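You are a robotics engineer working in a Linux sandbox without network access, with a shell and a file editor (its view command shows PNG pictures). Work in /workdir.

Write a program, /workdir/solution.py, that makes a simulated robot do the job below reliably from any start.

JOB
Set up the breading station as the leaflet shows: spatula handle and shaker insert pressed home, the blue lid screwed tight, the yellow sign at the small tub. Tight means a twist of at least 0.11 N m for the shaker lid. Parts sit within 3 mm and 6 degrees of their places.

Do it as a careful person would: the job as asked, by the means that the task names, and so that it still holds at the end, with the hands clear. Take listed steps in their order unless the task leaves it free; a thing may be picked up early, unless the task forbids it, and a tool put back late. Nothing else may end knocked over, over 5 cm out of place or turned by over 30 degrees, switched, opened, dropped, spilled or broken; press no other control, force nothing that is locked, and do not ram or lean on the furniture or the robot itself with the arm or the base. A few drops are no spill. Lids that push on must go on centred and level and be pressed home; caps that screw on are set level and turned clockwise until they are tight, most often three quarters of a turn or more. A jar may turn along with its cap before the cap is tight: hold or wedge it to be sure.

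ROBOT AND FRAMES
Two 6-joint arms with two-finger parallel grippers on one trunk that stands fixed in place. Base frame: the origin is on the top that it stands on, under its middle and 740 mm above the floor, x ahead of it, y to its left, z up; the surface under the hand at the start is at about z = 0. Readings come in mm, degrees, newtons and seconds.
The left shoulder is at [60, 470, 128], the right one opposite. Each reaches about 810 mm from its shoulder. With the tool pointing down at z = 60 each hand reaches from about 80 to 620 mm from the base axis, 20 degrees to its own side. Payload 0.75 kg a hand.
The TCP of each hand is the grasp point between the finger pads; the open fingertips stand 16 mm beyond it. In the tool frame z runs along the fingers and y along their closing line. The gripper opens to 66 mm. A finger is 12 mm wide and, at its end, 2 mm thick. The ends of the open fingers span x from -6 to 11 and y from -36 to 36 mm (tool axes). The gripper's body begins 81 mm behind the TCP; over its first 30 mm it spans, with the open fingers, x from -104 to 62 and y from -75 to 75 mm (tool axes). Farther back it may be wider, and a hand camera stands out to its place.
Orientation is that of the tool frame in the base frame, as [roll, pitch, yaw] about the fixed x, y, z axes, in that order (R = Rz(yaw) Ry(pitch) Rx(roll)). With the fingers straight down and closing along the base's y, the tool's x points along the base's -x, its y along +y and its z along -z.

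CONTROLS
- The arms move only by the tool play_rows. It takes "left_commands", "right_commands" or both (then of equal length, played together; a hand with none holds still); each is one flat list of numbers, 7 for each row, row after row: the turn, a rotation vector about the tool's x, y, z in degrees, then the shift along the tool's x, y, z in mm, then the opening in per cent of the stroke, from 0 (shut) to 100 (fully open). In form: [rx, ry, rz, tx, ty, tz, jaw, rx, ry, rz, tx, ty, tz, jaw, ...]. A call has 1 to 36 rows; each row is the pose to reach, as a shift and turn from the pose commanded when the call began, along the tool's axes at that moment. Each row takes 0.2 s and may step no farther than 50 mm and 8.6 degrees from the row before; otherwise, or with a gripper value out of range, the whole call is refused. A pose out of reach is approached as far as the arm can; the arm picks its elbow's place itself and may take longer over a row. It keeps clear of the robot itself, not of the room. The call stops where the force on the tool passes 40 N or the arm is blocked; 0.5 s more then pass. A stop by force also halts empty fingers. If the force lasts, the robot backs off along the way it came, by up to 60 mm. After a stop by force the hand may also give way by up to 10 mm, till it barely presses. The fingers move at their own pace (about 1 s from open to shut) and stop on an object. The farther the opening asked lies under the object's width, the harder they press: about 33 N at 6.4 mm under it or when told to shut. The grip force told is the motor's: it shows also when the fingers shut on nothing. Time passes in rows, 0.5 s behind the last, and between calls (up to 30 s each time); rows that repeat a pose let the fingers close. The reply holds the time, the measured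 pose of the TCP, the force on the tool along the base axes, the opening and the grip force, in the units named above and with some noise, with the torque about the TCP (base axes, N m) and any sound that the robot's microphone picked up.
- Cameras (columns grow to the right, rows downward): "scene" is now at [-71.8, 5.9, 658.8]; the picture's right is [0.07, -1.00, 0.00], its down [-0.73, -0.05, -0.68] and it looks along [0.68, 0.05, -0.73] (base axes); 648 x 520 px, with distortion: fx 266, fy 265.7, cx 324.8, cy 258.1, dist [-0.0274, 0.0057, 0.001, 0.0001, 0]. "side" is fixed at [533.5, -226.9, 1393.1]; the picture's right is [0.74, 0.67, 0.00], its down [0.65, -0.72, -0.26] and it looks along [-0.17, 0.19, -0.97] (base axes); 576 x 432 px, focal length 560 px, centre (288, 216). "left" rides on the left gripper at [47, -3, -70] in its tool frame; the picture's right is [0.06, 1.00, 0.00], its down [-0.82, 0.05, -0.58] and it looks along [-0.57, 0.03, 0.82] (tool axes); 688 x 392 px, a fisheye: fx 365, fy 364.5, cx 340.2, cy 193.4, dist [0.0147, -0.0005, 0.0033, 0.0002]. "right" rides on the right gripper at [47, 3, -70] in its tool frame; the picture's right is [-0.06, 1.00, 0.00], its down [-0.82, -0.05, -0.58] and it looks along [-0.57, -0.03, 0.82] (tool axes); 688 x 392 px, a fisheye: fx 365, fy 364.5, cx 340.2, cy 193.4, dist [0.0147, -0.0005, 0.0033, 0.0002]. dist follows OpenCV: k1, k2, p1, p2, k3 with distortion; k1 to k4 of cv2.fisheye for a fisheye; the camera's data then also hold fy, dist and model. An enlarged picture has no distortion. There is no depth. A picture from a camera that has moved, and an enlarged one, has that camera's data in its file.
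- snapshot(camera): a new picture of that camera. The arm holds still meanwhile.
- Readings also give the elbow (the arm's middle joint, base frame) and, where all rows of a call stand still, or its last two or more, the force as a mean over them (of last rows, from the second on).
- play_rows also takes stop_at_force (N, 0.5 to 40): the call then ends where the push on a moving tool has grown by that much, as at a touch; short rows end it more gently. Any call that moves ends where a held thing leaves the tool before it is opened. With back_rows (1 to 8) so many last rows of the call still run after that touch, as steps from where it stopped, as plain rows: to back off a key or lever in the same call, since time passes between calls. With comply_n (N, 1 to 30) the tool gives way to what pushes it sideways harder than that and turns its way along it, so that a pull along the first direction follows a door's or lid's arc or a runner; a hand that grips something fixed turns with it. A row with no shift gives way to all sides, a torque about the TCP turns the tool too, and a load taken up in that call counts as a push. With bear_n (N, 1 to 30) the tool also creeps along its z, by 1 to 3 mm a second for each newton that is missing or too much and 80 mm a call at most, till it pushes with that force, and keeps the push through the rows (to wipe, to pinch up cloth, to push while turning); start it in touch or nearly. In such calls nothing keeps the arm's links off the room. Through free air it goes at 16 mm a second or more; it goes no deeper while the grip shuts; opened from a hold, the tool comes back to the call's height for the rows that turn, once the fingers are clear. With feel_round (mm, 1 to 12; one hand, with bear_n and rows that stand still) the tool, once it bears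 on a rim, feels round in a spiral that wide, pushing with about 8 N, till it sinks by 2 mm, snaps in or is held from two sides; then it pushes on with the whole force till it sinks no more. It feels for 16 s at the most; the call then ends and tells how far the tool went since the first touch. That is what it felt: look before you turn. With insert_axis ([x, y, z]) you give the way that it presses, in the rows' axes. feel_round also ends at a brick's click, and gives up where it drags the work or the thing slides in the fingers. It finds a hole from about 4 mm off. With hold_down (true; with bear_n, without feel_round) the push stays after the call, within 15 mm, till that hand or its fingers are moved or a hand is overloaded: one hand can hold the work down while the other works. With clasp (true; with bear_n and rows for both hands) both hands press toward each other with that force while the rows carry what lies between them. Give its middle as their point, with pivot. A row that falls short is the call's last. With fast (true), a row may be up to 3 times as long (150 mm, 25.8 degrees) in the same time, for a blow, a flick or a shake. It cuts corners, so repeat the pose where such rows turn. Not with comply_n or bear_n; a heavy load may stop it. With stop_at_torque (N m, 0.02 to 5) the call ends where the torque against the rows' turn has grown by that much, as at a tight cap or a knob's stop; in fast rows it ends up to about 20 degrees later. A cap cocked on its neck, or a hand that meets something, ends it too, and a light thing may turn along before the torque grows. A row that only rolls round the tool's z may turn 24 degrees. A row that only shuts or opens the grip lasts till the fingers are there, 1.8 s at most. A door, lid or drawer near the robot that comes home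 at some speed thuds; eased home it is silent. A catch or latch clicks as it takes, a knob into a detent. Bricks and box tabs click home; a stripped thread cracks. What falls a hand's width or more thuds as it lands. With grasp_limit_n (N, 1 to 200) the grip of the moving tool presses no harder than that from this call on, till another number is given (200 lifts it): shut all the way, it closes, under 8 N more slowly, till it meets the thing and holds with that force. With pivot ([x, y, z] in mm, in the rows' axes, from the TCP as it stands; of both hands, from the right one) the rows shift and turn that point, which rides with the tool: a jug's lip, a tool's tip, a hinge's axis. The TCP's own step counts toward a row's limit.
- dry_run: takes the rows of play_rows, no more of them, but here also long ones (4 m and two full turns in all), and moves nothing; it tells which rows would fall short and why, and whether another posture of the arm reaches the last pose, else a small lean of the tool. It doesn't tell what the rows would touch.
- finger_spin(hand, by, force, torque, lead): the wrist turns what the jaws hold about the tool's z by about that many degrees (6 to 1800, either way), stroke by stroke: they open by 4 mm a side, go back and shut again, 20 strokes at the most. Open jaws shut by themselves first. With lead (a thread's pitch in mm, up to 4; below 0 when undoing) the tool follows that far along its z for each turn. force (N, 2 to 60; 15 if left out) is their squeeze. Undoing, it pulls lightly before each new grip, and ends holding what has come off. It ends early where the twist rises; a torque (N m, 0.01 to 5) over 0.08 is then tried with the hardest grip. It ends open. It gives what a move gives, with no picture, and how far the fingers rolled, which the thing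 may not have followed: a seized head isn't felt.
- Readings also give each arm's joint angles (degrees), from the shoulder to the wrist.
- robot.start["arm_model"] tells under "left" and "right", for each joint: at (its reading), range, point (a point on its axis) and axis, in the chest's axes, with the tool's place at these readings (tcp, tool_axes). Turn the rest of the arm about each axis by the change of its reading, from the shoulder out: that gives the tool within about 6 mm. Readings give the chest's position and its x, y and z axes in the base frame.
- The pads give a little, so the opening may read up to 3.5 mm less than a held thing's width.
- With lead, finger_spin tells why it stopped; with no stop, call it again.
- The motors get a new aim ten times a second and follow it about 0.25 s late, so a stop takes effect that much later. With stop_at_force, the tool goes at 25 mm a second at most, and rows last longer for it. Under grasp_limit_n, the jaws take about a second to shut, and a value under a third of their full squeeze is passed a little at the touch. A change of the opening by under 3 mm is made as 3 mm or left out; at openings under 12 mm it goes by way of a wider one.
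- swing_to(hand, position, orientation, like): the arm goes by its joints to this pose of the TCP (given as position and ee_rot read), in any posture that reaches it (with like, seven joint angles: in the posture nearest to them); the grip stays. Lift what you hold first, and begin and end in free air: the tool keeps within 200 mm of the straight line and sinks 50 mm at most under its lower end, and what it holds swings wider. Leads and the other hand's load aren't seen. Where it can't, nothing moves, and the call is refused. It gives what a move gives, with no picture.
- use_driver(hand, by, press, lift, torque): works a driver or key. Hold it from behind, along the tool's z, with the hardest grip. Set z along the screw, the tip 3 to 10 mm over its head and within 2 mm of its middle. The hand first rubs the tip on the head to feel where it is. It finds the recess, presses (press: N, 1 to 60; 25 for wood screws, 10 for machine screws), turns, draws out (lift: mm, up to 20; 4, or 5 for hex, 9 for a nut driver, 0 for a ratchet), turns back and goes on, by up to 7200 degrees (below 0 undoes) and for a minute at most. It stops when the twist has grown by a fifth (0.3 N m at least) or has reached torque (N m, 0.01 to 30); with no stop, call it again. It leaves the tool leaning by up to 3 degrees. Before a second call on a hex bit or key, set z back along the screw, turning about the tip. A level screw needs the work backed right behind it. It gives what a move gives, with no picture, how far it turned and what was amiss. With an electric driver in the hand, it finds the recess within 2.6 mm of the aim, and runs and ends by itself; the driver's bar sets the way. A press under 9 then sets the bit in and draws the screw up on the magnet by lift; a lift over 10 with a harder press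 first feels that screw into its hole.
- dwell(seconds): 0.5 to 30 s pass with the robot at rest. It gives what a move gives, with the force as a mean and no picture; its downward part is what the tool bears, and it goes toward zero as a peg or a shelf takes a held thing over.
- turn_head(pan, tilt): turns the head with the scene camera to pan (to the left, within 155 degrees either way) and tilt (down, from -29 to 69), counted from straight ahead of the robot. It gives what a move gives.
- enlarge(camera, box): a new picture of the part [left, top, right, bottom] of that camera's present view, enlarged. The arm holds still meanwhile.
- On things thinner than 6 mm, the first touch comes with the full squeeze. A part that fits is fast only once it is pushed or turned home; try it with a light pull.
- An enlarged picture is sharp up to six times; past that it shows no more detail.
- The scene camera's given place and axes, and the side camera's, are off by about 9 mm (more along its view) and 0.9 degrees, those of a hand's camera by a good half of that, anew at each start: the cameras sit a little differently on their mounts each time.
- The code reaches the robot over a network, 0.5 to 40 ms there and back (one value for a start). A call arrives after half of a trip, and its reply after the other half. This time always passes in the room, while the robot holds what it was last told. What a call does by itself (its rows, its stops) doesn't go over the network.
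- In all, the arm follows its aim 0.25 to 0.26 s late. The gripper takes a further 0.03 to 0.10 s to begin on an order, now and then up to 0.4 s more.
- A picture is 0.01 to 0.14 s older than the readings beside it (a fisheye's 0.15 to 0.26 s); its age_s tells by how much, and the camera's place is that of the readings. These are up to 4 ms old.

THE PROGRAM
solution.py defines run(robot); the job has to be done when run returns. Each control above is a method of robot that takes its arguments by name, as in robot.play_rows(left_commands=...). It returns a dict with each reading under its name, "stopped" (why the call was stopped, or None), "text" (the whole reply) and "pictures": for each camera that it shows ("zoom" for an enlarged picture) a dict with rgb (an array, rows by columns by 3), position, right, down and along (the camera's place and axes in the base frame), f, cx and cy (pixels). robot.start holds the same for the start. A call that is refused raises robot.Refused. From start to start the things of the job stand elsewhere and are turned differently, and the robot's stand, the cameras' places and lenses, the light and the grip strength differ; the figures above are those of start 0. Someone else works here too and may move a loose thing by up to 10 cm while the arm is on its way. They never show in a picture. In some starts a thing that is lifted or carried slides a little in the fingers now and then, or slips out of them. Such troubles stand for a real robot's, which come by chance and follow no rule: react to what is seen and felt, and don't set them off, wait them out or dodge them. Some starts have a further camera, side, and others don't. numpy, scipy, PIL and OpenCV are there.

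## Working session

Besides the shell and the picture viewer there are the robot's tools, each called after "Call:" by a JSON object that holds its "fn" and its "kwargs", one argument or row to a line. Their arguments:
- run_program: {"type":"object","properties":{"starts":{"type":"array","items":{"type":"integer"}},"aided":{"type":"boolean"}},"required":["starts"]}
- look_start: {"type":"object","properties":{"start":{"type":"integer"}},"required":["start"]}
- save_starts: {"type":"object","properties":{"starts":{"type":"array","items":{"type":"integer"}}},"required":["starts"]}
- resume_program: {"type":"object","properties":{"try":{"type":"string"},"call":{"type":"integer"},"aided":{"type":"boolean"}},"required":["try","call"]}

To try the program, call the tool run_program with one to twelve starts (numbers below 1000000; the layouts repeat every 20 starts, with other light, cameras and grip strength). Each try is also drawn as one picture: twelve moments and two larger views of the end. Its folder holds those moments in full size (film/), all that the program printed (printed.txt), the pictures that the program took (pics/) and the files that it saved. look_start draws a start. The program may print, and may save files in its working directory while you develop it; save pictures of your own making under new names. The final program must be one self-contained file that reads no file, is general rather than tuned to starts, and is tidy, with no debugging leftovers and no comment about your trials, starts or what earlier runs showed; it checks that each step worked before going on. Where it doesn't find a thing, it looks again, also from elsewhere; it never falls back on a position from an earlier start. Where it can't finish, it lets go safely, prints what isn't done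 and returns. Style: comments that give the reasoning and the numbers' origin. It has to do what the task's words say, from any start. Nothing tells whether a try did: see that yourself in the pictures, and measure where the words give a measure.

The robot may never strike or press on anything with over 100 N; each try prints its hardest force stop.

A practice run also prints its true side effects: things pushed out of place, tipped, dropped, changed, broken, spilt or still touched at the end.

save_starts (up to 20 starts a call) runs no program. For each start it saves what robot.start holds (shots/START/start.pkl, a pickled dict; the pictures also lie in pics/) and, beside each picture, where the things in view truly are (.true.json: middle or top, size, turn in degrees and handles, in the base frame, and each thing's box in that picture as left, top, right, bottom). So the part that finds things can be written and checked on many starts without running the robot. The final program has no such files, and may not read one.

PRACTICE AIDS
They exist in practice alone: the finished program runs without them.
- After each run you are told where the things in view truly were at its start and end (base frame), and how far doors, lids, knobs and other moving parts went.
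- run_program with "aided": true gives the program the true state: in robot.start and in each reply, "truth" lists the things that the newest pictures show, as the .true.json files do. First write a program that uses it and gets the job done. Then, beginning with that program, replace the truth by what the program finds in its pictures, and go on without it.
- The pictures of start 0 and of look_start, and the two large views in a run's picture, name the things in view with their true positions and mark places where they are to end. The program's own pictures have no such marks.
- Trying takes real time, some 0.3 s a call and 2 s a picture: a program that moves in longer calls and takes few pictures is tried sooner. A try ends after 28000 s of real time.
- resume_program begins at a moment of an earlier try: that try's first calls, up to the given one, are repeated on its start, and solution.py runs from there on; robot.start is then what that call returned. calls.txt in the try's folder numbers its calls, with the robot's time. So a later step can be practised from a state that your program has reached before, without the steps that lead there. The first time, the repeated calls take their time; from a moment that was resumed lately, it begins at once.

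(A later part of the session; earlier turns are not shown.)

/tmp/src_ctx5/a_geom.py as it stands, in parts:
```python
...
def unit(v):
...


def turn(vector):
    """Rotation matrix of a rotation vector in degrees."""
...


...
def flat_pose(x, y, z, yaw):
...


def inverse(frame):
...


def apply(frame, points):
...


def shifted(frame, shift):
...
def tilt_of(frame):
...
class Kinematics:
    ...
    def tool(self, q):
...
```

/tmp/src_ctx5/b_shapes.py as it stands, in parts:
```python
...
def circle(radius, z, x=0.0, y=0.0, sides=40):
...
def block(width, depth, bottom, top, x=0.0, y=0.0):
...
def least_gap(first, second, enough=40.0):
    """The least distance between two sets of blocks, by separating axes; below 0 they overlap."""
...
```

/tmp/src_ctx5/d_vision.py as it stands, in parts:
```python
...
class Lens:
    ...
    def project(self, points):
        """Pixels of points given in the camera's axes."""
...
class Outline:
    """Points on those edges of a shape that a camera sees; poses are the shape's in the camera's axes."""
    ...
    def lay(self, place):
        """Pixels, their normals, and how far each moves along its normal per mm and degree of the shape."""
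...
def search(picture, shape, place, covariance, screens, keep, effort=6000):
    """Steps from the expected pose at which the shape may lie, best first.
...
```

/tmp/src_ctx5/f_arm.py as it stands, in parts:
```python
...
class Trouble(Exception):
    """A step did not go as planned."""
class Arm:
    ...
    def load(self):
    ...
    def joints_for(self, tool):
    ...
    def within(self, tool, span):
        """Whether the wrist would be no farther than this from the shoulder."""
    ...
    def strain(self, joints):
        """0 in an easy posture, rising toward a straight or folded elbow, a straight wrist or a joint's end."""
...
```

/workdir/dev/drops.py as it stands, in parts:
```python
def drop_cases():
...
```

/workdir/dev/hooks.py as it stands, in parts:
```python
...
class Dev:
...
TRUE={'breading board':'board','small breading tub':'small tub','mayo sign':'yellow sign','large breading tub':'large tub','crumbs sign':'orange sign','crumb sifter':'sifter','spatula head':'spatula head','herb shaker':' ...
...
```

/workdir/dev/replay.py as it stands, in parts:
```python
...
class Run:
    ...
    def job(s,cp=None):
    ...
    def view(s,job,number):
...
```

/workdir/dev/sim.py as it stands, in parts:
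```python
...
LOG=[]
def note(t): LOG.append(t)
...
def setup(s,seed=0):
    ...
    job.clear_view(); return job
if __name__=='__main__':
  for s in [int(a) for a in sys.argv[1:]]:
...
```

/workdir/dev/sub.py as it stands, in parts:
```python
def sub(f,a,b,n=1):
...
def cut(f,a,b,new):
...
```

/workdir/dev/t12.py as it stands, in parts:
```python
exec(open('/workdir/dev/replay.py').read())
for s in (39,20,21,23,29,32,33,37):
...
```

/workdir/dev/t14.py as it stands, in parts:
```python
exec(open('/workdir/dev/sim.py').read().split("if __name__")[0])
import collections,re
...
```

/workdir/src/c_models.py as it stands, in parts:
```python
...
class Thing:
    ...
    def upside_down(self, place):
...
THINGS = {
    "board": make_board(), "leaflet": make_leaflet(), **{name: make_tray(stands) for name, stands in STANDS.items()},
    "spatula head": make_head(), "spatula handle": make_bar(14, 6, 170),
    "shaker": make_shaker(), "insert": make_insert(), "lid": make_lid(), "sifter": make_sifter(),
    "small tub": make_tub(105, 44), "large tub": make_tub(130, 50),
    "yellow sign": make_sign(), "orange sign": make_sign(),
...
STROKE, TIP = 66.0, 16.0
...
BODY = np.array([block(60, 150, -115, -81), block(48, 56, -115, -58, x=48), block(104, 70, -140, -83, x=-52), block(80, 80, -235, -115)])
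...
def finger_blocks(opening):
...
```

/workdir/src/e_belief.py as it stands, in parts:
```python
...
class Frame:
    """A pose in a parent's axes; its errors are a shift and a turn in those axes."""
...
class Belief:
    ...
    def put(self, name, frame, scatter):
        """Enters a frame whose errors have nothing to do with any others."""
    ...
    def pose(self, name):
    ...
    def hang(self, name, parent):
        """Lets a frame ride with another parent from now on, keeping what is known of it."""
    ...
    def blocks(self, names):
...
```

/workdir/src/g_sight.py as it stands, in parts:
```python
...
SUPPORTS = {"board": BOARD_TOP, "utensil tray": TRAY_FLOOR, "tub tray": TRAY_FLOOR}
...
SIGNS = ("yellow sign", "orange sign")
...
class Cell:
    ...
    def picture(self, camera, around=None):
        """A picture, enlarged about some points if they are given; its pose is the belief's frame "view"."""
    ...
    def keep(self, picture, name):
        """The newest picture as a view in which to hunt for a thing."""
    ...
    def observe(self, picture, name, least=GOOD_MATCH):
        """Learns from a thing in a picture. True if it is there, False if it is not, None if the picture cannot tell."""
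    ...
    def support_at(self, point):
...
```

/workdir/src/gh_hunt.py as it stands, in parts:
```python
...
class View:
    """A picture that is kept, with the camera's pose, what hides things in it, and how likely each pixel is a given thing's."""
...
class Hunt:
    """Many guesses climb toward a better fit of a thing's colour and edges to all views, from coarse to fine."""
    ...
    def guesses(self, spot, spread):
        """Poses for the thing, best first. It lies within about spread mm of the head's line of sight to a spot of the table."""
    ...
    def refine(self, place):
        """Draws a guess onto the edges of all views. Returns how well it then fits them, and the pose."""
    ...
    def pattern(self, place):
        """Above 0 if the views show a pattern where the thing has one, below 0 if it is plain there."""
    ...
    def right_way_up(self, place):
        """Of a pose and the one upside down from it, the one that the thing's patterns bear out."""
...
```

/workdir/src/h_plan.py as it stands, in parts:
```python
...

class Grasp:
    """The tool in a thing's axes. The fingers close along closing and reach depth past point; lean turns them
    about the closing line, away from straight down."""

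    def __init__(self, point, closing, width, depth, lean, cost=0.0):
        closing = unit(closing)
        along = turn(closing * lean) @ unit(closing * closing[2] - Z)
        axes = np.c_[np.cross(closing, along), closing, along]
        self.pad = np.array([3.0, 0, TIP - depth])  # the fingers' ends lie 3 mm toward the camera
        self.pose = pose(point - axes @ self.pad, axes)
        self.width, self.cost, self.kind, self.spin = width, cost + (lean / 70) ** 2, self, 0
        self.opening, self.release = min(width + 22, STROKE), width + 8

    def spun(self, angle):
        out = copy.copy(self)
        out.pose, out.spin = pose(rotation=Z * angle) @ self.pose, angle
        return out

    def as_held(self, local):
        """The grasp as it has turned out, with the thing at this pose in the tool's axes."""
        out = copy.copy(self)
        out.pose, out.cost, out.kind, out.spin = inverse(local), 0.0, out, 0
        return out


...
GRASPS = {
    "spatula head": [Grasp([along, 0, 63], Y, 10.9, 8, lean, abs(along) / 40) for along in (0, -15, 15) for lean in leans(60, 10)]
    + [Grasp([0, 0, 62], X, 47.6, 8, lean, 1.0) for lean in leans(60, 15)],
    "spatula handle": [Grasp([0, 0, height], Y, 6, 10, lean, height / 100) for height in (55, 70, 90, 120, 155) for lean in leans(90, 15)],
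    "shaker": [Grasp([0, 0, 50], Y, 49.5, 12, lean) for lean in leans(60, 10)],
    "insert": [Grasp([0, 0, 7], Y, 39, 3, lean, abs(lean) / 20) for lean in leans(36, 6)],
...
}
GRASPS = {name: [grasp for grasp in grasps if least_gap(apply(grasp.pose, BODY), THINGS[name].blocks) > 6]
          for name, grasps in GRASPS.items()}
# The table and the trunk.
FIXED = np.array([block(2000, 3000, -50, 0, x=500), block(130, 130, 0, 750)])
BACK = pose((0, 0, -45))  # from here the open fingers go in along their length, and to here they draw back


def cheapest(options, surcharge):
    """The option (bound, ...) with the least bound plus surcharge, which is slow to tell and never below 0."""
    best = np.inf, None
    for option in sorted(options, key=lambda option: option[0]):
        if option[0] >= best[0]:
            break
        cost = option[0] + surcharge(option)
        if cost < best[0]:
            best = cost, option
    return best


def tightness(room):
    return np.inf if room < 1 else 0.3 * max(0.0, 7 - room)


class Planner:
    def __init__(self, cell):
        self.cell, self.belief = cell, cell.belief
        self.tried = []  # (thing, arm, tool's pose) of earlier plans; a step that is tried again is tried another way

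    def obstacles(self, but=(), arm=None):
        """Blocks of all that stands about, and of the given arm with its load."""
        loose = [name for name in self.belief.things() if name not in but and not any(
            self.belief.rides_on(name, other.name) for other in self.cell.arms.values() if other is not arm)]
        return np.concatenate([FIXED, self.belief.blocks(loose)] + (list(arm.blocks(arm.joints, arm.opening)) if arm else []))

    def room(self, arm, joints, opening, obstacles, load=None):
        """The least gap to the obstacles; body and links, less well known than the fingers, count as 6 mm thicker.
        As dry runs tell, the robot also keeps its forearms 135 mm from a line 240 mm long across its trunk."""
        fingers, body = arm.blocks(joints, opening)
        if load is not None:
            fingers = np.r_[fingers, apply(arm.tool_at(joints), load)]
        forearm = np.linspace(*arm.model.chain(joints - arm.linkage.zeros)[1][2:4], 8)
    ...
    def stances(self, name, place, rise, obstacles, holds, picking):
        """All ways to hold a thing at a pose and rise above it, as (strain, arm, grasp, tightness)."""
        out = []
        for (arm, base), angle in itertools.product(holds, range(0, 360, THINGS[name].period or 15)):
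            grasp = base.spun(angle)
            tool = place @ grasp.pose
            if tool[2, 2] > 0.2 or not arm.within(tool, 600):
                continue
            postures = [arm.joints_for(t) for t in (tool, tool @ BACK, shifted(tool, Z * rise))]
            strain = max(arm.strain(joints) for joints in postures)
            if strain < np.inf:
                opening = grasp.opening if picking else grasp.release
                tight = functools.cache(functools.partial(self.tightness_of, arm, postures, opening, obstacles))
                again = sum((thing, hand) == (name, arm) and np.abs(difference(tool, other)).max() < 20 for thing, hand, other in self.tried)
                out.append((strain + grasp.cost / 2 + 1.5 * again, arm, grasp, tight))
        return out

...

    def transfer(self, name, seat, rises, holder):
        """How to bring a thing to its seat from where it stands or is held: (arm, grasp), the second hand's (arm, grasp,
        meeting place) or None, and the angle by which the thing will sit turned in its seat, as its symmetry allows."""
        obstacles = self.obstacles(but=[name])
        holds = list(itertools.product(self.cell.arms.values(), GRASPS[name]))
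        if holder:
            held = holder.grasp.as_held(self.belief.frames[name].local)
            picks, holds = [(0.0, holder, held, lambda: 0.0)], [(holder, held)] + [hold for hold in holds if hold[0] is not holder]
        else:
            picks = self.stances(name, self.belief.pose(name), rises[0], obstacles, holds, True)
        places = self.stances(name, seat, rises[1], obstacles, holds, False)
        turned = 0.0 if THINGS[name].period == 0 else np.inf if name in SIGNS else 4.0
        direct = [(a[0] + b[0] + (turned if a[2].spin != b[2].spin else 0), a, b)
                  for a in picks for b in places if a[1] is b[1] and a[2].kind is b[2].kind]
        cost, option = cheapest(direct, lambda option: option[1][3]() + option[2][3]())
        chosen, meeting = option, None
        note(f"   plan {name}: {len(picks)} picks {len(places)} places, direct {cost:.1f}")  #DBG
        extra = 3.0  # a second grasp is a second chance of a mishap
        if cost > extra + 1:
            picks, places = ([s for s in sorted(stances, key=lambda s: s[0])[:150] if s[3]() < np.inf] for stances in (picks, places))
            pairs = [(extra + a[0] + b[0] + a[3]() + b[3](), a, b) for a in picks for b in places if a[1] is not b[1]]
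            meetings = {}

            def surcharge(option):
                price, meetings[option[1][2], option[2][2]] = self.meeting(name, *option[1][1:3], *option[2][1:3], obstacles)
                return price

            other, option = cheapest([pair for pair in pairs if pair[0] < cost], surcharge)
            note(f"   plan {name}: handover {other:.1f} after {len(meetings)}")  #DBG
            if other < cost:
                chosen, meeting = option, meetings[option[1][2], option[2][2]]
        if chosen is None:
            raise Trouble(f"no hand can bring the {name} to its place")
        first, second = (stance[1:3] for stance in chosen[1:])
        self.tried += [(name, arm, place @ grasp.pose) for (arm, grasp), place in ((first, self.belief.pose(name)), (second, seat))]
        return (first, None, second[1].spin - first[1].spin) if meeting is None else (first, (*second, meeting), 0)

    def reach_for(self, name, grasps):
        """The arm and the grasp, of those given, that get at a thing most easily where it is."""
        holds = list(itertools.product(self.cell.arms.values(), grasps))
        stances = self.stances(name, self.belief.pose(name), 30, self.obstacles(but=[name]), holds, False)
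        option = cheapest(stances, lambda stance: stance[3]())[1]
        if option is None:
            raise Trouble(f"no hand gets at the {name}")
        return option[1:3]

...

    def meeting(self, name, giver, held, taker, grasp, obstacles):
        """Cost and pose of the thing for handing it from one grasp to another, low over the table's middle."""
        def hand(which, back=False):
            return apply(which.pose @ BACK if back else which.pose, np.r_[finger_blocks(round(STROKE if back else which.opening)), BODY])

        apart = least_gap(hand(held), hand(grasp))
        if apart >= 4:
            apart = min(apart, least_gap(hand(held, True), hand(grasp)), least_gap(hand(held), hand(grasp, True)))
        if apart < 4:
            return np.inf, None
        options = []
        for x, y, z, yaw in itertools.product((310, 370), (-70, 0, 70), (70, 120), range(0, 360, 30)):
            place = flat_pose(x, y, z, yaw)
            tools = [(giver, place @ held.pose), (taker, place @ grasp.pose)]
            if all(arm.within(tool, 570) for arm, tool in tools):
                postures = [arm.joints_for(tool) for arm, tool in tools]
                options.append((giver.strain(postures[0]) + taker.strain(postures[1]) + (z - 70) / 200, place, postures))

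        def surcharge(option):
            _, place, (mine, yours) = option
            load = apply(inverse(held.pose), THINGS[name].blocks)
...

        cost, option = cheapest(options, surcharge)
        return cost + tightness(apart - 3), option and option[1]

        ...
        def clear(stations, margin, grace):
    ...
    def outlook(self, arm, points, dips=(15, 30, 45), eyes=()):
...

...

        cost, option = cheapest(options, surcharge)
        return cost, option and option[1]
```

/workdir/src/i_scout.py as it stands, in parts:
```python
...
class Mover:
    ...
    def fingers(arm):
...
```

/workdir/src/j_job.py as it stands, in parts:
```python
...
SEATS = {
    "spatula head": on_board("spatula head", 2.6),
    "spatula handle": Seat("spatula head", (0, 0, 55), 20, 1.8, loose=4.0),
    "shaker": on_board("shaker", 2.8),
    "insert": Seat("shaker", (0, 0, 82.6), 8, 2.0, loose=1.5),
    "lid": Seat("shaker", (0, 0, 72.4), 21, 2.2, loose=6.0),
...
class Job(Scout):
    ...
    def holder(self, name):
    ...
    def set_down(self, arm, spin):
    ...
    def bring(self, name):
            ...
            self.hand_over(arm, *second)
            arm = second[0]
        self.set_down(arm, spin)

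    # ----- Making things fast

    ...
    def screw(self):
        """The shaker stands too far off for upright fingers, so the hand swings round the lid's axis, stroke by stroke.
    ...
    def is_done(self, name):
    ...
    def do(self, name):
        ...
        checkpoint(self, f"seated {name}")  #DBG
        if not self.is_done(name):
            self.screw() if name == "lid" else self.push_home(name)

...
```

```bash
cd /workdir && sed -n 1,125p src/d_vision.py; cat dev/lib.py dev/sub.py dev/sum.py
```

```text
# ---------------------------------------------------------------------------------------------
# Vision: a shape's edges are laid over a picture and moved till they lie on the picture's edges.
# ---------------------------------------------------------------------------------------------

class Lens:
    def __init__(self, data):
        axes = np.c_[data["right"], data["down"], data["along"]]
        self.stated = pose(data["position"], Rotation.from_matrix(axes).as_matrix())
        self.focal = np.array([data["f"], data.get("fy", data["f"])])
        self.centre = np.array([data["cx"], data["cy"]]) - 0.5  # array indices count from a pixel's middle
        self.model, self.dist = data.get("model"), data.get("dist")
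        self.size = np.array(data["rgb"].shape[1::-1])

    def project(self, points):
        """Pixels of points given in the camera's axes."""
        x, y, z = points[..., 0], points[..., 1], points[..., 2]
        if self.model == "fisheye":
            radius = np.sqrt(x * x + y * y) + 1e-9
            angle = np.arctan2(radius, z)
            square = np.minimum(angle * angle, 2.0)
            k = [float(v) for v in self.dist]
            scale = angle * (1 + square * (k[0] + square * (k[1] + square * (k[2] + square * k[3])))) / radius
            x, y = x * scale, y * scale
        else:
            z = np.maximum(z, 1.0)
            x, y = x / z, y / z
            if self.model == "radial":
                k1, k2, p1, p2 = (float(v) for v in self.dist[:4])
                square = x * x + y * y
                scale = 1 + square * (k1 + square * k2)
                x, y = (x * scale + 2 * p1 * x * y + p2 * (square + 2 * x * x),
                        y * scale + 2 * p2 * x * y + p1 * (square + 2 * y * y))
        return np.stack([x * float(self.focal[0]) + float(self.centre[0]), y * float(self.focal[1]) + float(self.centre[1])], -1)

    def inside(self, pixels, margin=3):
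        return ((pixels >= margin) & (pixels <= self.size - 1 - margin)).all(-1)


class Picture(Lens):
    BINS = 8  # directions in which edges are told apart

    def __init__(self, data):
        super().__init__(data)
        self.rgb = data["rgb"]  #DBG
        # Logarithms make an edge equally strong in light and in shade; the offset keeps the grain of dark parts down.
        red, green, blue = cv2.split(np.log(cv2.GaussianBlur(data["rgb"].astype(np.float32), (0, 0), 0.9) + 25))
        self.colour = cv2.merge([(red + green + blue) / 3, 1.2 * (red - green), 1.2 * ((red + green) / 2 - blue)])
        self.slopes = [cv2.Sobel(self.colour, cv2.CV_32F, *order, scale=0.125) for order in ((1, 0), (0, 1))]
        self.grain = max(float(np.median(np.linalg.norm(self.slopes[0][::3, ::3], axis=2))), 0.002)
        self.maps = {}

    def likeness(self, strength):
        """0 to 1: how far a colour slope stands out of the grain."""
        return strength ** 2 / (strength ** 2 + (3 * self.grain + 0.004) ** 2)

    def edge_map(self, cell):
        """For each direction, how much of an edge lies within about one cell (a power of two, in pixels)."""
        if cell not in self.maps:
            if cell == 1:
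                dx, dy = self.slopes
                xx, xy, yy = (cv2.transform(a * b, np.ones((1, 3), np.float32)) for a, b in ((dx, dx), (dx, dy), (dy, dy)))
                layers = []
                for k in range(self.BINS):
                    angle = 2 * np.pi * k / self.BINS
                    lead = (xx - yy) * float(np.cos(angle)) + xy * float(2 * np.sin(angle))
                    aligned = np.maximum(lead, 0) / (xx + yy + 1e-9)
                    layers.append((self.likeness(np.sqrt(xx + yy)) * aligned ** 3 * 255).astype(np.uint8))
                peaks = np.array(layers)
            else:
                self.edge_map(cell // 2)
                finer = self.maps[cell // 2][0]
                finer = np.pad(finer, ((0, 0), (0, finer.shape[1] % 2), (0, finer.shape[2] % 2)))
                peaks = np.maximum(np.maximum(finer[:, ::2, ::2], finer[:, 1::2, ::2]),
                                   np.maximum(finer[:, ::2, 1::2], finer[:, 1::2, 1::2]))
            soft = np.array([cv2.GaussianBlur(layer, (3, 3), 0.7) for layer in peaks])
            # The border stands for all that lies outside the picture: neither for nor against a match.
            self.maps[cell] = peaks, np.pad(soft, ((0, 0), (1, 1), (1, 1)), constant_values=int(soft.mean()) + 25)
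        return self.maps[cell][1]

    def edginess(self, pixels, ways, cell):
        """0 to 1 for each pixel: whether an edge that runs its way lies within about one cell."""
        layers = self.edge_map(cell)
        _, rows, columns = layers.shape
        layer = np.rint(np.arctan2(ways[..., 0], -ways[..., 1]) * (self.BINS / np.pi)).astype(np.int32) % self.BINS
        column = np.clip((pixels[..., 0] + 0.5) / cell + 1, 0, columns - 1).astype(np.int32)
        row = np.clip((pixels[..., 1] + 0.5) / cell + 1, 0, rows - 1).astype(np.int32)
        return layers.take((layer * rows + row) * columns + column) / np.float32(255)

    def sample(self, image, pixels):
        pixels = pixels.astype(np.float32)
        return cv2.remap(image, pixels[..., 0], pixels[..., 1], cv2.INTER_LINEAR, borderMode=cv2.BORDER_REPLICATE)

    def tinted(self, tint):
        """0 to 1 for each pixel: how near it is to a colour. Shade and glare change a colour's strength most."""
        whiten = np.linalg.inv(root_of(np.diag([0.09, 0.13]) ** 2 + 0.05 * np.outer(tint, tint)))
        off = cv2.transform(self.colour, np.c_[np.zeros(2), whiten, -whiten @ tint])
        return np.exp(-0.5 * (off[..., 0] ** 2 + off[..., 1] ** 2))

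    def nearest_edges(self, pixels, normals, reach):
        """For each pixel, the offset along its normal of the best edge within reach, and that edge's likeness."""
        steps = np.arange(-np.ceil(reach) - 1, np.ceil(reach) + 1.1, 0.5)
        line = pixels[:, None] + steps[:, None] * normals[:, None]
        along = normals[:, None, ::-1] * [1, -1]
        dx, dy = (sum(self.sample(slope, line + k * along) for k in (-2, 0, 2)) / 3 for slope in self.slopes)
        across = np.linalg.norm(dx * normals[:, None, :1] + dy * normals[:, None, 1:], axis=2)
        sideways = np.linalg.norm(dx * along[..., :1] + dy * along[..., 1:], axis=2)
        middle, before, after = across[:, 1:-1], across[:, :-2], across[:, 2:]
        peak = (middle >= before) & (middle > after) & (sideways[:, 1:-1] < 0.7 * middle)
        merit = peak * self.likeness(middle) * middle ** 0.4 * np.exp(-(steps[1:-1] / reach) ** 2 * 1.5)
        rows, best = np.arange(len(pixels)), merit.argmax(1)
        a, b, c = before[rows, best], middle[rows, best], after[rows, best]
        offsets = steps[1:-1][best] + 0.25 * np.clip((c - a) / np.maximum(2 * b - a - c, 1e-9), -1, 1)
        return offsets, peak[rows, best] * self.likeness(b)


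def hidden(points, faces):
    """Which points (camera axes) lie behind one of the faces."""
    rays = unit(points).astype(np.float32)
    normal = unit(np.cross(faces[:, 2] - faces[:, 0], faces[:, 3] - faces[:, 1]))
    height = np.einsum("ij,ij->i", normal, faces[:, 0])
    # Only faces turned to the camera and near the points' line of sight can matter.
    sight = unit(rays.mean(0))
    middles = unit(faces.mean(1))
import os
os.environ['OMP_NUM_THREADS']=os.environ['OPENBLAS_NUM_THREADS']='1'
import pickle,sys,time,json,glob
for f in sorted(glob.glob('/workdir/src/*.py')): exec(compile(open(f).read(),f,'exec'))
sys.path.insert(0,'/workdir/dev')
from mos import mosaic
np.set_printoptions(suppress=True,linewidth=190,precision=2)
TRUE={'breading board':'board','small breading tub':'small tub','mayo sign':'yellow sign','large breading tub':'large tub','crumbs sign':'orange sign','crumb sifter':'sifter','spatula head':'spatula head','herb shaker':'shaker','spatula handle':'spatula handle','shaker insert':'insert','shaker lid':'lid','utensil tray':'utensil tray','tub tray':'tub tray','breading station leaflet':'leaflet'}
def truth_of(start):
    tr={}
    for f in glob.glob(f'/workdir/shots/{start%20}/pics/*.true.json'):
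        for t in json.load(open(f))['things']:
            if t['name'] in TRUE: tr[TRUE[t['name']]]=flat_pose(*t['centre'][:2],t['foot_top_z'][0],t['yaw'])
    return tr
def draw(rgb,ms,k=2):
    im=np.ascontiguousarray((255*(rgb/255.)**0.7).astype(np.uint8)); im=cv2.resize(im,None,fx=k,fy=k,interpolation=cv2.INTER_CUBIC)
    for m,place in ms:
        px,n,_=m.outline.lay(place)
        for p,o,w in zip(px,m.offsets,m.weight):
            cv2.circle(im,tuple(np.rint((p*k+(k-1)/2)*4).astype(int)),5,(0,255,0) if abs(o)<1 and w>0 else (255,0,255),-1,cv2.LINE_AA,2)
    return im
def calls(p):
    f=open(p,'rb'); o=[]
    while True:
        try: o.append(pickle.load(f))
        except EOFError: return o
def sub(f,a,b,n=1):
    f='/workdir/'+f; s=open(f).read(); assert a in s,(f,a); open(f,'w').write(s.replace(a,b,n))
def cut(f,a,b,new):
    f='/workdir/'+f; s=open(f).read(); i=s.index(a); j=s.index(b,i) if b else len(s); open(f,'w').write(s[:i]+new+s[j:])
exec(open('/workdir/dev/lib.py').read())
import re
def verdict(L):
    tr={}
    for n,k,r in L:
        for t in r.get('truth',[]): tr[TRUE.get(t['name'])]=t
    if 'board' not in tr: return ''
    P=lambda n:flat_pose(*tr[n]['centre'][:2],0,tr[n]['yaw']); out=[]
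    want={'spatula head':50,'spatula handle':152,'shaker':58,'insert':101,'lid':97,'small tub':34,'large tub':37,'sifter':45,'yellow sign':33,'orange sign':33}
    for n,s in SEATS.items():
        t=tr[n]; base=s.base; o=(inverse(P(base))@P(n)); d=np.linalg.norm(o[:2,3]-s.local[:2,3]); dz=t['centre'][2]-want[n]
        yaw=abs(wrap(yaw_of(o),360 if n in SIGNS else THINGS[n].period or 1e-3))
        if d>2.5 or abs(dz)>1.5 or yaw>4 or t['tilt']>3: out.append(f"{n}(d{d:.1f} z{dz:.0f} y{yaw:.0f} t{t['tilt']})")
    b0=[t for t in L[0][2]['truth'] if 'board' in t['name']][0]
    return f"board {np.linalg.norm(np.subtract(b0['centre'],tr['board']['centre'])):.0f}mm "+' '.join(out)
for d in sorted(glob.glob(f'/workdir/runs/{sys.argv[1]}*')):
    log=open(d+'/log.txt').read().split('\n'); L=calls(d+'/calls.pkl'); name=''
    print('==',d.split('/')[-1],log[-2][:13],f"seated {len(set(re.findall('SEATED (.*) fast',chr(10).join(log))))}",verdict(L))
    ev=[]; drops=[]
    for i,l in enumerate(log):
        t=l[:6].strip().split('.')[0]
        if 'CHECKPOINT before' in l: name=l.split('before ')[1].split(' call')[0][-6:]
        if 'TROUBLE' in l or 'Error' in l: ev.append(f"{t} !{l[13:].replace('TROUBLE ','')[:110]}")
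        elif 'FIND' in l or 'NOTE' in l: ev.append(f"{t} {l[13:].strip()}")
        elif 'feel_round' in l: ev.append(f"{t} feel {name}")
        elif 'screw went' in l and 'None' not in l: ev.append(f"{t} screw {l.split()[4]}/{l.split()[-3]}")
        elif 'play_rows' in l and re.search('stopped in|out of reach',l) and not re.search('stop_at|feel_',l): ev.append(f"{t} STOP {name} {re.search('(stopped in|out of reach).*',l).group(0)[:90]}")
        elif 'heard' in l and 'snap' not in l: ev.append(f"{t} {name} {l[l.index('heard'):][:50]}")
        elif ' lag ' in l and i and not re.search('stop_at',log[i-1]):
            a=np.array(re.findall(r'-?\d+\.\d*',l.split('lag')[1]),float)
            if np.linalg.norm(a[:3])>9: ev.append(f"{t} lag {name} {a[:3].round().astype(int)}".replace('  ',' '))
        elif 'slid [' in l:
            a=np.array(re.findall(r'-?\d+\.\d*',l.split('slid [')[1].split(']')[0]),float)
            if (np.abs(a[3:]).max()>7) and not any('slid '+name in e for e in ev): ev.append(f"{t} slid {name} {a.round().astype(int)}")
        elif 'tracked' in l:
            a=np.array(re.findall(r'-?\d+\.\d*',l.split('[')[1]),float)
            if np.abs(a).max()>6: ev.append(f"{t} {l[13:].strip()}")
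    print('   '+'; '.join(ev))
```

```bash
cd /workdir && cat > dev/hunt_test.py <<'EOF'
exec(open('/workdir/dev/replay.py').read()); exec(open('/workdir/dev/drops.py').read())
Dev.save=False
runs={}
def old_pose(c):
    t=[t for t in runs[c['run']].log[0][2]['truth'] if TRUE.get(t['name'])==c['name']][0]
    return flat_pose(*t['centre'][:2],4,t['yaw'])
def offs(job,c,place):
    tb=Dev.truth['board']; B=flat_pose(*tb['centre'][:2],0,tb['yaw'])@inverse(job.belief.pose('board'))
    return apply(B@place,THINGS[c['name']].middle)-c['t']['centre']
if __name__=='__main__':
  for c in drop_cases():
    if len(sys.argv)>1 and not any(a in c['id'] for a in sys.argv[1:]): continue
    R=runs.setdefault(c['run'],Run(c['run'])); job=R.job(c['cp']); cell=job.cell; b=job.belief; name=c['name']; t0=time.process_time()
    job.memory=R.view(job,c['before']),{name:old_pose(c)}
    after=R.view(job,c['after']); E=b.pose('view'); eye=E[:3,3]
    likely,spots=job.spots(name,after,E,c['last'][:3,3]); sc=np.array(c['t']['centre'])
    ses=[np.linalg.norm((s+(eye-s)*sc[2]/eye[2]-sc)[:2]) for s,_ in spots]
    rank=next((k for k,(e,(s,sp)) in enumerate(zip(ses,spots)) if e<2.2*sp+10),int(np.argmin(ses))); spot,spread=spots[rank]
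    views=[cell.keep(R.view(job,c['after']+3),name)]
    for k in c['views']:
        p=R.view(job,k)
        for s in SUPPORTS: cell.observe(p,s)
        views.append(cell.keep(p,name))
    hunt=Hunt(name,View(after,E,None,likely),views)
    fits=[hunt.refine(g) for g in hunt.guesses(spot,spread)+[old_pose(c)]]; k=int(np.argmax([f[0] for f in fits])); q,place=fits[k]
    pa=hunt.pattern(place),hunt.pattern(THINGS[name].upside_down(place)); place=hunt.right_way_up(place)
    o=offs(job,c,place); tt=tilt_of(place); te=abs(tt-c['t']['tilt']) if 'handle' not in name else min(abs(tt-c['t']['tilt']),abs(180-tt-c['t']['tilt']))
    ok=np.linalg.norm(o)<4 and te<5
    print(f"{'OK ' if ok else 'BAD'} {c['id']:18} v{len(views)-1} spot {rank}/{ses[rank]:.0f}/{spread:.0f} q {q:.2f} k{k} off {o.round().astype(int)} tilt {tt:.0f}/{c['t']['tilt']}",f"pat {max(pa):.2f} {min(pa):.2f}" if THINGS[name].patterns else '',f"{time.process_time()-t0:.0f}s",flush=True)
    os.makedirs('/workdir/dev/found',exist_ok=True); pickle.dump(dict(ok=ok,place=place,q=q),open(f"/workdir/dev/found/{c['id'].replace(' ','_')}.pkl",'wb'))
    ims=[]
    for v in views:
        ol=Outline(v.picture,THINGS[name].shape,v.inverse@place,v.screens,count=120); px=ol.lay(v.inverse@place)[0] if len(ol.points) else np.zeros((1,2))
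        m=v.picture.project(apply(v.inverse,sc-0)); r=max(np.max(hunt.half)*1.7*v.picture.focal[0]/np.linalg.norm(apply(v.inverse,sc)),20); k=120/r
        im=cv2.warpAffine(cv2.LUT(v.picture.rgb,(255*(np.arange(256)/255)**.7).astype(np.uint8)),np.array([[k,0,120-k*m[0]],[0,k,120-k*m[1]]]),(240,240))
        for p in (px-m)*k+120: cv2.circle(im,tuple(np.rint(p).astype(int)),1,(255,0,255),-1)
        ims.append(im)
    while len(ims)<3: ims.append(ims[0]*0)
    im=np.hstack(ims); cv2.putText(im,c['id'],(2,12),0,.45,(255,255,0),1); cv2.imwrite(f"/tmp/w/h_{c['id'].replace(' ','_')}.png",im[...,::-1])
EOF
cat > dev/ht.sh <<'EOF'
cd /workdir; python3 dev/hunt_test.py insert large lid orange shaker > /tmp/h1.txt 2>&1 & python3 dev/hunt_test.py sifter small spatula yellow > /tmp/h2.txt 2>&1; wait
cat /tmp/h1.txt /tmp/h2.txt | grep -v ^OK; cat /tmp/h1.txt /tmp/h2.txt | grep ^OK | python3 -c "
import sys,re
o={}
for l in sys.stdin:
    n=re.search(r'OK +\d+ (.*?) +v\d',l).group(1); p=re.search(r'pat (\S+) (\S+)',l); s=re.search(r'spot (\d)',l).group(1)
    o.setdefault(n,[]).append(re.search(r'q (\S+)',l).group(1)[1:]+(f'/{float(p.group(1)):.1f},{float(p.group(2)):.1f}' if p else '')+('' if s=='0' else '#'+s))
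for n in o: print(n,*o[n])"
EOF
timeout 570 bash dev/ht.sh
```

```text
BAD 12 insert          v2 spot 1/15/11 q 0.29 k3 off [ 34 -17  14] tilt 121/27 pat 0.00 -0.40 7s
insert .92/0.8,0.0 .82/0.7,0.0 .81/0.5,0.0 .84/0.9,0.0 .89/0.8,0.0
large tub .63 .64 .53 .49 .50#1 .40 .69
lid .72/0.0,-0.0 .90/0.0,-0.1 .92/0.0,-0.1 .80/0.0,-0.2 .88/0.0,-0.2 .87/0.0,-0.2 .78/1.0,0.0 .89/0.0,-0.1
orange sign .79/0.1,-0.1 .80/0.1,-0.1 .89/0.0,-0.2 .85/-0.0,-0.5 .70/0.2,-0.3 .86/0.2,-0.3 .82/0.1,-0.3
shaker .63 .67 .62 .61 .58 .53 .57 .64
sifter .77#2 .72 .71 .78 .71 .64#1
small tub .63 .66 .64 .60 .63 .56 .71#1 .78
spatula handle .80 .84 .74 .82 .78 .85 .83
spatula head .66 .75 .74 .71 .69#2 .77 .74
yellow sign .90/0.1,-0.1 .88/0.0,-0.1 .87/0.0,-0.1 .81/0.1,-0.1 .83/0.3,-0.1 .81/0.0,-0.1 .89/0.1,-0.1
```

```bash
cd /workdir && cat > /tmp/ls.py <<'EOF'
exec(open('/workdir/dev/lib.py').read())
o={}
for f in sorted(glob.glob('/workdir/dev/found/*.pkl')):
    d=pickle.load(open(f,'rb')); i,n=os.path.basename(f)[:-4].split('_',1); n=n.replace('_',' '); P=d['place']
    if d['ok']: o.setdefault(n,[]).append(f"{i}:t{tilt_of(P):.0f}/y{abs(np.degrees(np.arcsin(P[2,1]))):.0f}@{','.join(str(int(v)) for v in apply(P,THINGS[n].middle))}")
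for n in o: print(n,*o[n])
EOF
python3 /tmp/ls.py; python3 - <<'EOF'
import pickle
s=pickle.load(open('/workdir/shots/0/start.pkl','rb')); print(s['arm_model']['left']['range'])
EOF
```

```text
insert 0:t1/y0@281,-157,4 13:t15/y8@244,-217,13 17:t1/y0@270,-97,4 1:t1/y1@207,-242,8 9:t13/y13@381,-153,20
large tub 0:t32/y0@456,225,52 12:t23/y5@457,427,56 13:t25/y24@469,30,60 17:t16/y8@484,332,56 18:t18/y7@396,126,60 1:t0/y0@446,161,78 3:t5/y5@440,415,34
lid 0:t1/y0@376,-175,26 12:t2/y2@252,-276,15 13:t1/y1@413,-183,25 17:t1/y0@260,-297,15 18:t1/y1@389,18,24 1:t0/y0@457,-66,24 3:t158/y10@166,-119,24 9:t1/y1@284,-376,16
orange sign 0:t90/y0@326,-6,37 12:t1/y0@337,392,24 13:t79/y78@289,26,18 17:t91/y89@303,283,1 18:t90/y90@230,41,1 1:t13/y1@364,301,31 9:t90/y90@337,163,2
shaker 0:t1/y1@300,-236,50 12:t108/y0@256,-107,30 13:t1/y1@322,-235,49 17:t104/y73@374,-84,32 18:t90/y89@417,-100,38 1:t103/y25@392,-43,48 3:t1/y1@273,-146,50 9:t1/y1@311,-284,50
sifter 0:t0/y0@435,-216,34 12:t0/y0@454,-111,43 13:t0/y0@445,-234,33 17:t0/y0@430,-168,34 3:t6/y6@381,-110,40 9:t6/y6@427,-267,39
small tub 0:t12/y7@233,228,36 12:t1/y1@369,325,35 13:t44/y44@313,206,50 17:t7/y5@405,259,29 18:t0/y0@357,348,36 1:t6/y6@320,378,30 3:t31/y31@285,454,47 9:t0/y0@241,333,26
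spatula handle 0:t84/y84@391,-276,15 12:t4/y4@490,-260,88 13:t97/y83@572,-298,14 18:t96/y84@608,-265,11 1:t91/y88@396,-295,6 3:t91/y5@386,-211,11 9:t91/y89@482,-296,14
spatula head 0:t63/y2@332,-156,36 12:t68/y67@407,-151,20 17:t90/y87@483,-54,17 18:t87/y28@385,-263,28 1:t90/y89@413,-136,19 3:t5/y5@306,-271,41 9:t90/y55@527,-183,18
yellow sign 0:t2/y0@286,293,25 12:t25/y0@278,317,29 13:t17/y17@266,247,23 17:t91/y1@332,391,29 18:t0/y0@284,298,21 1:t5/y0@288,240,34 9:t0/y0@269,190,35
[[-175.0, 175.0], [-104.0, 70.0], [0.0, 0.0], [2.0, 178.0], [-175.0, 175.0], [-105.0, 126.0], [-175.0, 175.0]]
```

```bash
cd /workdir && cp -r src /tmp/src_ctx6a && cat > /tmp/ed.py <<'EOF'
exec(open('/workdir/dev/sub.py').read())
f='src/h_plan.py'
cut(f,'class Grasp:','    def spun(','''class Grasp:
    """The tool in a thing's axes. The fingers close along closing and reach depth past point; lean turns them
    about the closing line, away from straight down. Open, they stand wider than the thing by play."""

    def __init__(self, point, closing, width, depth, lean, cost=0.0, play=22.0):
        closing = unit(closing)
        along = turn(closing * lean) @ unit(closing * closing[2] - Z + 1e-6 * X)
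        axes = np.c_[np.cross(closing, along), closing, along]
        self.pad = np.array([3.0, 0, TIP - depth])  # the fingers' ends lie 3 mm toward the camera
        self.pose = pose(point - axes @ self.pad, axes)
        self.width, self.cost, self.kind, self.spin, self.sink = width, cost + (lean / 70) ** 2, self, 0, 0.0
        self.opening, self.release = min(width + play, STROKE), width + 8

    def hand(self, opening=None):
        return apply(self.pose, np.r_[finger_blocks(round(opening or self.opening)), BODY])

''')
cut(f,'GRASPS = {name: [grasp for grasp in grasps','def cheapest(','''GRASPS = {name: [grasp for grasp in grasps if least_gap(apply(grasp.pose, BODY), THINGS[name].blocks) > 6]
          for name, grasps in GRASPS.items()}


def wall_pinches(side, height):
    return [([along, side / 2 - 2.7, height - 11], [0, way, -4.5 * way / (height - 6)], 2.7) for along in (0, -26, 26) for way in (1, -1)]


ROUND = [turn(Z * angle) @ Y for angle in (0, 30, 60)]
SIGN_PINCHES = ([([0, 0, z], X, 50) for z in (12, 21, 30)] + [([0, 0, 21], way, 42) for way in (Z, -Z)]
                + [([x, 0, z], Y, 5) for x in (0, -15, 15) for z in (10, 32)])
# Where else each part can be pinched, if it has to be: point, closing line and width.
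PINCHES = {
    "spatula head": [([0, 0, z], X, 47.6) for z in (25, 42, 62)] + [([x, 0, z], Y, 10.9) for x in (0, -14, 14) for z in (28, 45, 63)],
    "spatula handle": [([0, 0, z], *across) for z in (25, 55, 85, 115, 145) for across in ((X, 14), (Y, 6))],
    "shaker": [([0, 0, z], Y, 49.5) for z in (18, 35, 50)] + [([0, 0, 77], way, 39.4) for way in ROUND],
    "insert": [([0, 0, 5.2], Y, 39)], "lid": [([0, 0, 12], Y, 49.2)],
    "sifter": [([0, 0, 48], way, 22.4) for way in ROUND] + [([0, 50, 4.3], way, 8.6) for way in (Z, -Z)],
    "small tub": wall_pinches(105, 44), "large tub": wall_pinches(130, 50),
    "yellow sign": SIGN_PINCHES, "orange sign": SIGN_PINCHES,
}


@functools.cache
def odd_grasps(name):
    """Grasps from all sides, for a part that lies anyhow or in a narrow place. Whichever face it lies on, some end
    2.5 mm short of that face; the hand then sinks by as much before it shuts, to get what it can of a flat thing."""
    thing, out = THINGS[name], []
    for (point, closing, width), lean in itertools.product(PINCHES[name], range(-180, 180, 15)):
        across, _, along = Grasp(point, closing, width, 0, lean).pose[:3, :3].T
        room = np.where(along > 0, thing.high - point, point - thing.low) - 2.5 - 5.2 * np.abs(across)
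        short = min(10, *(room / np.maximum(np.abs(along), 1e-6))[np.abs(along) > 0.2])
        for depth, play in itertools.product({10, short}, (22, 9)):
            grasp = Grasp(point, closing, width, depth, lean, play=play)
            # The farther from its middle a thing is held, the more it turns in the fingers.
            grasp.cost = 1 + (10 - depth) / 10 + (play < 10) + np.linalg.norm(point - thing.middle) / 80
            grasp.sink = 2.5 * (depth < 4)
            if depth > -2 and min(least_gap(grasp.hand() - along * back, thing.blocks) for back in (0, 20, 40)) > 1:
                out.append(grasp)
    return out


# The table and the trunk.
FIXED = np.array([block(2000, 3000, -50, 0, x=500), block(130, 130, 0, 750)])
BACK = pose((0, 0, -45))  # from here the open fingers go in along their length, and to here they draw back


''')
sub(f,'''            if tool[2, 2] > 0.2 or not arm.within(tool, 600):
                continue
''','''            if tool[2, 2] > 0.2 or not arm.within(tool, 600) or apply(tool, np.r_[BODY, finger_blocks(round(grasp.release))])[..., 2].min() < 0:
                continue
''')
cut(f,'    def transfer(','    def reach_for(','''    def transfer(self, name, seat, rises, holder):
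        """How to bring a thing to its seat from where it stands or is held: (arm, grasp), the second hand's (arm, grasp,
        meeting place) or None, and the angle by which the thing will sit turned in its seat, as its symmetry allows.
        That angle is None if the second hand only helps the first to a better grasp."""
        obstacles, place = self.obstacles(but=[name]), self.belief.pose(name)
        held = holder and holder.grasp.as_held(self.belief.frames[name].local)
        for odd in (False, True)[not holder and tilt_of(place) > 8:]:
            holds = list(itertools.product(self.cell.arms.values(), GRASPS[name] + (odd_grasps(name) if odd else [])))
            if holder:
                picks, holds = [(0.0, holder, held, lambda: 0.0)], [(holder, held)] + [hold for hold in holds if hold[0] is not holder]
            else:
                picks = self.stances(name, place, rises[0], obstacles, holds, True)
            places = self.stances(name, seat, rises[1], obstacles, holds, False)
            # A sign that stands as it was found keeps its front to the front.
            turned = 0.0 if odd or THINGS[name].period == 0 else np.inf if name in SIGNS else 4.0
            direct = [(a[0] + b[0] + (turned if a[2].spin != b[2].spin else 0), a, b) for kind, group in grouped(picks).items()
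                      for a, b in itertools.product(group, [b for b in places if (b[1], b[2].kind) == kind])]
            cost, option = cheapest(direct, lambda option: option[1][3]() + option[2][3]())
            note(f"   plan {name}: odd {odd} {len(picks)} picks {len(places)} places, direct {cost:.1f}")  #DBG
            plan = option and (option[1][1:3], None, option[2][2].spin - option[1][2].spin)
            plan = self.relay(name, picks, places, obstacles, odd, cost) or plan
            if plan:
                break
        else:
            helpers = [(grasp.cost, arm, grasp, lambda: 0.0) for arm, grasp in holds if grasp is not held]
            plan = self.relay(name, picks, helpers, obstacles, True, np.inf)
            if plan is None:
                raise Trouble(f"no hand can bring the {name} to its place")
            plan = (*plan[:2], None)
        first, second, spin = plan
        arm, grasp = (second or first)[:2]
        self.tried += [(name, first[0], place @ first[1].pose), (name, arm, seat @ grasp.spun(spin or 0).pose)]
        return plan

    def relay(self, name, picks, places, obstacles, odd, limit):
        """The best plan with a handover, if it costs less than limit. A second grasp is a second chance of a mishap."""
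        if limit < 4:
            return None
        picks, places = ([(s[0] + s[3](), *s[1:3]) for arm in self.cell.arms.values() for s in itertools.islice(
            (s for s in sorted(stances, key=lambda s: s[0]) if s[1] is arm and s[3]() < np.inf), 70)] for stances in (picks, places))
        spins = range(0, 360, THINGS[name].period or 90) if odd else [0]
        pairs = [(3 + a[0] + b[0], a, b, spin) for a in picks for b in places for spin in spins if a[1] is not b[1]]
        plans = {}

        def surcharge(option):
            _, (_, giver, held), (_, taker, grasp), spin = option
            grasp = grasp.spun(grasp.spin - spin) if spin else grasp
            gap = gap_between(held, grasp)
            if gap < 4 or len(plans) == 60:  # by then a better one is not worth the time
                return np.inf
            price, meeting = self.meeting(name, giver, held, taker, grasp, obstacles, odd)
            plans[option] = (giver, held), (taker, grasp, meeting), spin
            return price + tightness(gap - 3)

        cost, option = cheapest([pair for pair in pairs if pair[0] < limit], surcharge)
        note(f"   plan {name}: handover {cost:.1f} after {len(plans)}")  #DBG
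        return plans[option] if cost < limit else None

''')
cut(f,'    def meeting(','        def surcharge(option):\n            _, place, (mine','''    def meeting(self, name, giver, held, taker, grasp, obstacles, odd):
        """Cost and pose of the thing for handing it from one grasp to another, low over the table's middle. It stays
        upright, or if odd, is turned so that each hand comes from its own side."""
        if odd:
            apart, across = held.pose[:3, 2] - grasp.pose[:3, 2], taker.model.shoulder - giver.model.shoulder
            level = pose(rotation=Rotation.align_vectors([across], [apart])[0].as_matrix()) @ pose(-apply(held.pose, held.pad))
            turns = [pose(Z * 30, Z * yaw) @ pose(rotation=Y * roll) @ level for yaw in (-25, 0, 25) for roll in range(0, 360, 30)]
        else:
            turns = [pose(rotation=Z * yaw) for yaw in range(0, 360, 30)]
        options = []
        for x, y, z, turned in itertools.product((310, 370), (-70, 0, 70), (70, 120), turns):
            place = shifted(turned, (x, y, z))
            tools = [(giver, place @ held.pose), (taker, place @ grasp.pose)]
            if all(tool[2, 2] < 0.3 and arm.within(tool, 570) for arm, tool in tools):
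                postures = [arm.joints_for(tool) for arm, tool in tools]
                options.append((giver.strain(postures[0]) + taker.strain(postures[1]) + (z - 70) / 200, place, postures))

''')
sub(f,"        return cost + tightness(apart - 3), option and option[1]","        return cost, option and option[1]")
sub(f,'''class Planner:''','''def grouped(stances):
    out = {}
    for stance in stances:
        out.setdefault((stance[1], stance[2].kind), []).append(stance)
    return out


def gap_between(first, second):
    """The least gap between two hands on one thing, also while one of them comes or goes."""
    gap = least_gap(first.hand(), second.hand())
    for a, b in ((first, second), (second, first)):
        if gap >= 4:
            gap = min(gap, least_gap(a.hand(STROKE) + a.pose[:3, :3] @ BACK[:3, 3], b.hand()))
    return gap


class Planner:''')
sub(f,'''        out.pose, out.spin = pose(rotation=Z * angle) @ self.pose, angle
''','''        out.pose, out.spin = pose(rotation=Z * angle) @ self.pose, self.spin + angle
''')
sub(f,"grasp = grasp.spun(grasp.spin - spin) if spin else grasp","grasp = grasp.spun(-spin)")
EOF
python3 /tmp/ed.py && cat > dev/rescue_test.py <<'EOF'
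# kinematic dry run of the rescue of dropped parts
exec(open('/workdir/dev/sim.py').read().split("if __name__")[0]); exec(open('/workdir/dev/drops.py').read())
def scene(c,place,seed=0):
    s=int(c['id'].split()[0]); job=setup(s,seed); b=job.belief; name=c['name']
    for n in SEATS:
        if n==name: break
        b.put(n,Frame(SEATS[n].base,SEATS[n].local),np.eye(6)*.01); job.seated[n]=0; job.fast.add(n)
    b.put(name,Frame(None,place),np.eye(6)*.01)
    return job
if __name__=='__main__':
  for c in drop_cases():
    if len(sys.argv)>1 and not any(a in c['id'] for a in sys.argv[1:]): continue
    d=pickle.load(open(f"/workdir/dev/found/{c['id'].replace(' ','_')}.pkl",'rb')); name=c['name']
    if not d['ok']: continue
    st=pickle.load(open(f"{c['dir']}/cp_{c['cp']}.pkl",'rb')); job=scene(c,d['place']); b=job.belief
    # same ground as in the drop
    for n in SUPPORTS: b.frames[n].local=st['frames'][n][1]
    b.hang(name,job.cell.support_at(d['place'][:3,3]))
    gap=least_gap(b.blocks([name]),job.planner.obstacles(but=[name]))
    if gap<-4: print('--- ',c['id'],'overlaps'); continue
    t=time.process_time(); LOG.clear(); WORST.clear(); out=[]
    for k in range(4):
        try: job.do(name)
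        except Trouble as e: out.append(f'[{e}]')
        if name in job.seated: break
    pl=[l.split(': ')[1].replace(' picks ','/').replace(' places, direct','').replace('odd True','O').replace('odd False','S').replace('handover','H').replace(' after ','@') for l in LOG if 'plan' in l]
    print('OK  ' if name in job.seated else 'FAIL',c['id'],f't{tilt_of(d["place"]):.0f} {time.process_time()-t:.0f}s',' | '.join(pl[:6]),*out[:2],WORST[:1] or '',flush=True)
EOF
python3 - <<'EOF'
exec(open('/workdir/dev/sub.py').read())
f='src/j_job.py'
sub(f,'''            arm = second[0]
        self.set_down(arm, spin)
''','''            arm = second[0]
        if spin is not None:
            self.set_down(arm, spin)
''')
sub(f,'''        if not self.is_done(name):
            self.screw()''','''        if name in self.seated and not self.is_done(name):
            self.screw()''')
EOF
(python3 dev/rescue_test.py insert large lid orange shaker > /tmp/r1.txt 2>&1 &); timeout 550 python3 dev/rescue_test.py sifter small spatula yellow > /tmp/r2.txt 2>&1; sleep 10; cat /tmp/r1.txt /tmp/r2.txt
```

```text
---  0 insert overlaps
Traceback (most recent call last):
  File "/workdir/dev/rescue_test.py", line 23, in <module>
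    try: job.do(name)
         ~~~~~~^^^^^^
  File "/workdir/src/j_job.py", line 368, in do
    self.bring(name)
    ~~~~~~~~~~^^^^^^
  File "/workdir/src/j_job.py", line 281, in bring
    (arm, grasp), second, spin = self.planner.transfer(name, self.seat_pose(name), (rise, SEATS[name].depth + 22), holder)
                                 ~~~~~~~~~~~~~~~~~~~~~^^^^^^^^^^^^^^^^^^^^^^^^^^^^^^^^^^^^^^^^^^^^^^^^^^^^^^^^^^^^^^^^^^^^
  File "/workdir/src/h_plan.py", line 188, in transfer
    for odd in (False, True)[not holder and tilt_of(place) > 8:]:
               ~~~~~~~~~~~~~^^^^^^^^^^^^^^^^^^^^^^^^^^^^^^^^^^^^
TypeError: slice indices must be integers or None or have an __index__ method
Traceback (most recent call last):
  File "/workdir/dev/rescue_test.py", line 23, in <module>
    try: job.do(name)
         ~~~~~~^^^^^^
  File "/workdir/src/j_job.py", line 368, in do
    self.bring(name)
    ~~~~~~~~~~^^^^^^
  File "/workdir/src/j_job.py", line 281, in bring
    (arm, grasp), second, spin = self.planner.transfer(name, self.seat_pose(name), (rise, SEATS[name].depth + 22), holder)
                                 ~~~~~~~~~~~~~~~~~~~~~^^^^^^^^^^^^^^^^^^^^^^^^^^^^^^^^^^^^^^^^^^^^^^^^^^^^^^^^^^^^^^^^^^^^
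  File "/workdir/src/h_plan.py", line 188, in transfer
    for odd in (False, True)[not holder and tilt_of(place) > 8:]:
               ~~~~~~~~~~~~~^^^^^^^^^^^^^^^^^^^^^^^^^^^^^^^^^^^^
TypeError: slice indices must be integers or None or have an __index__ method
```

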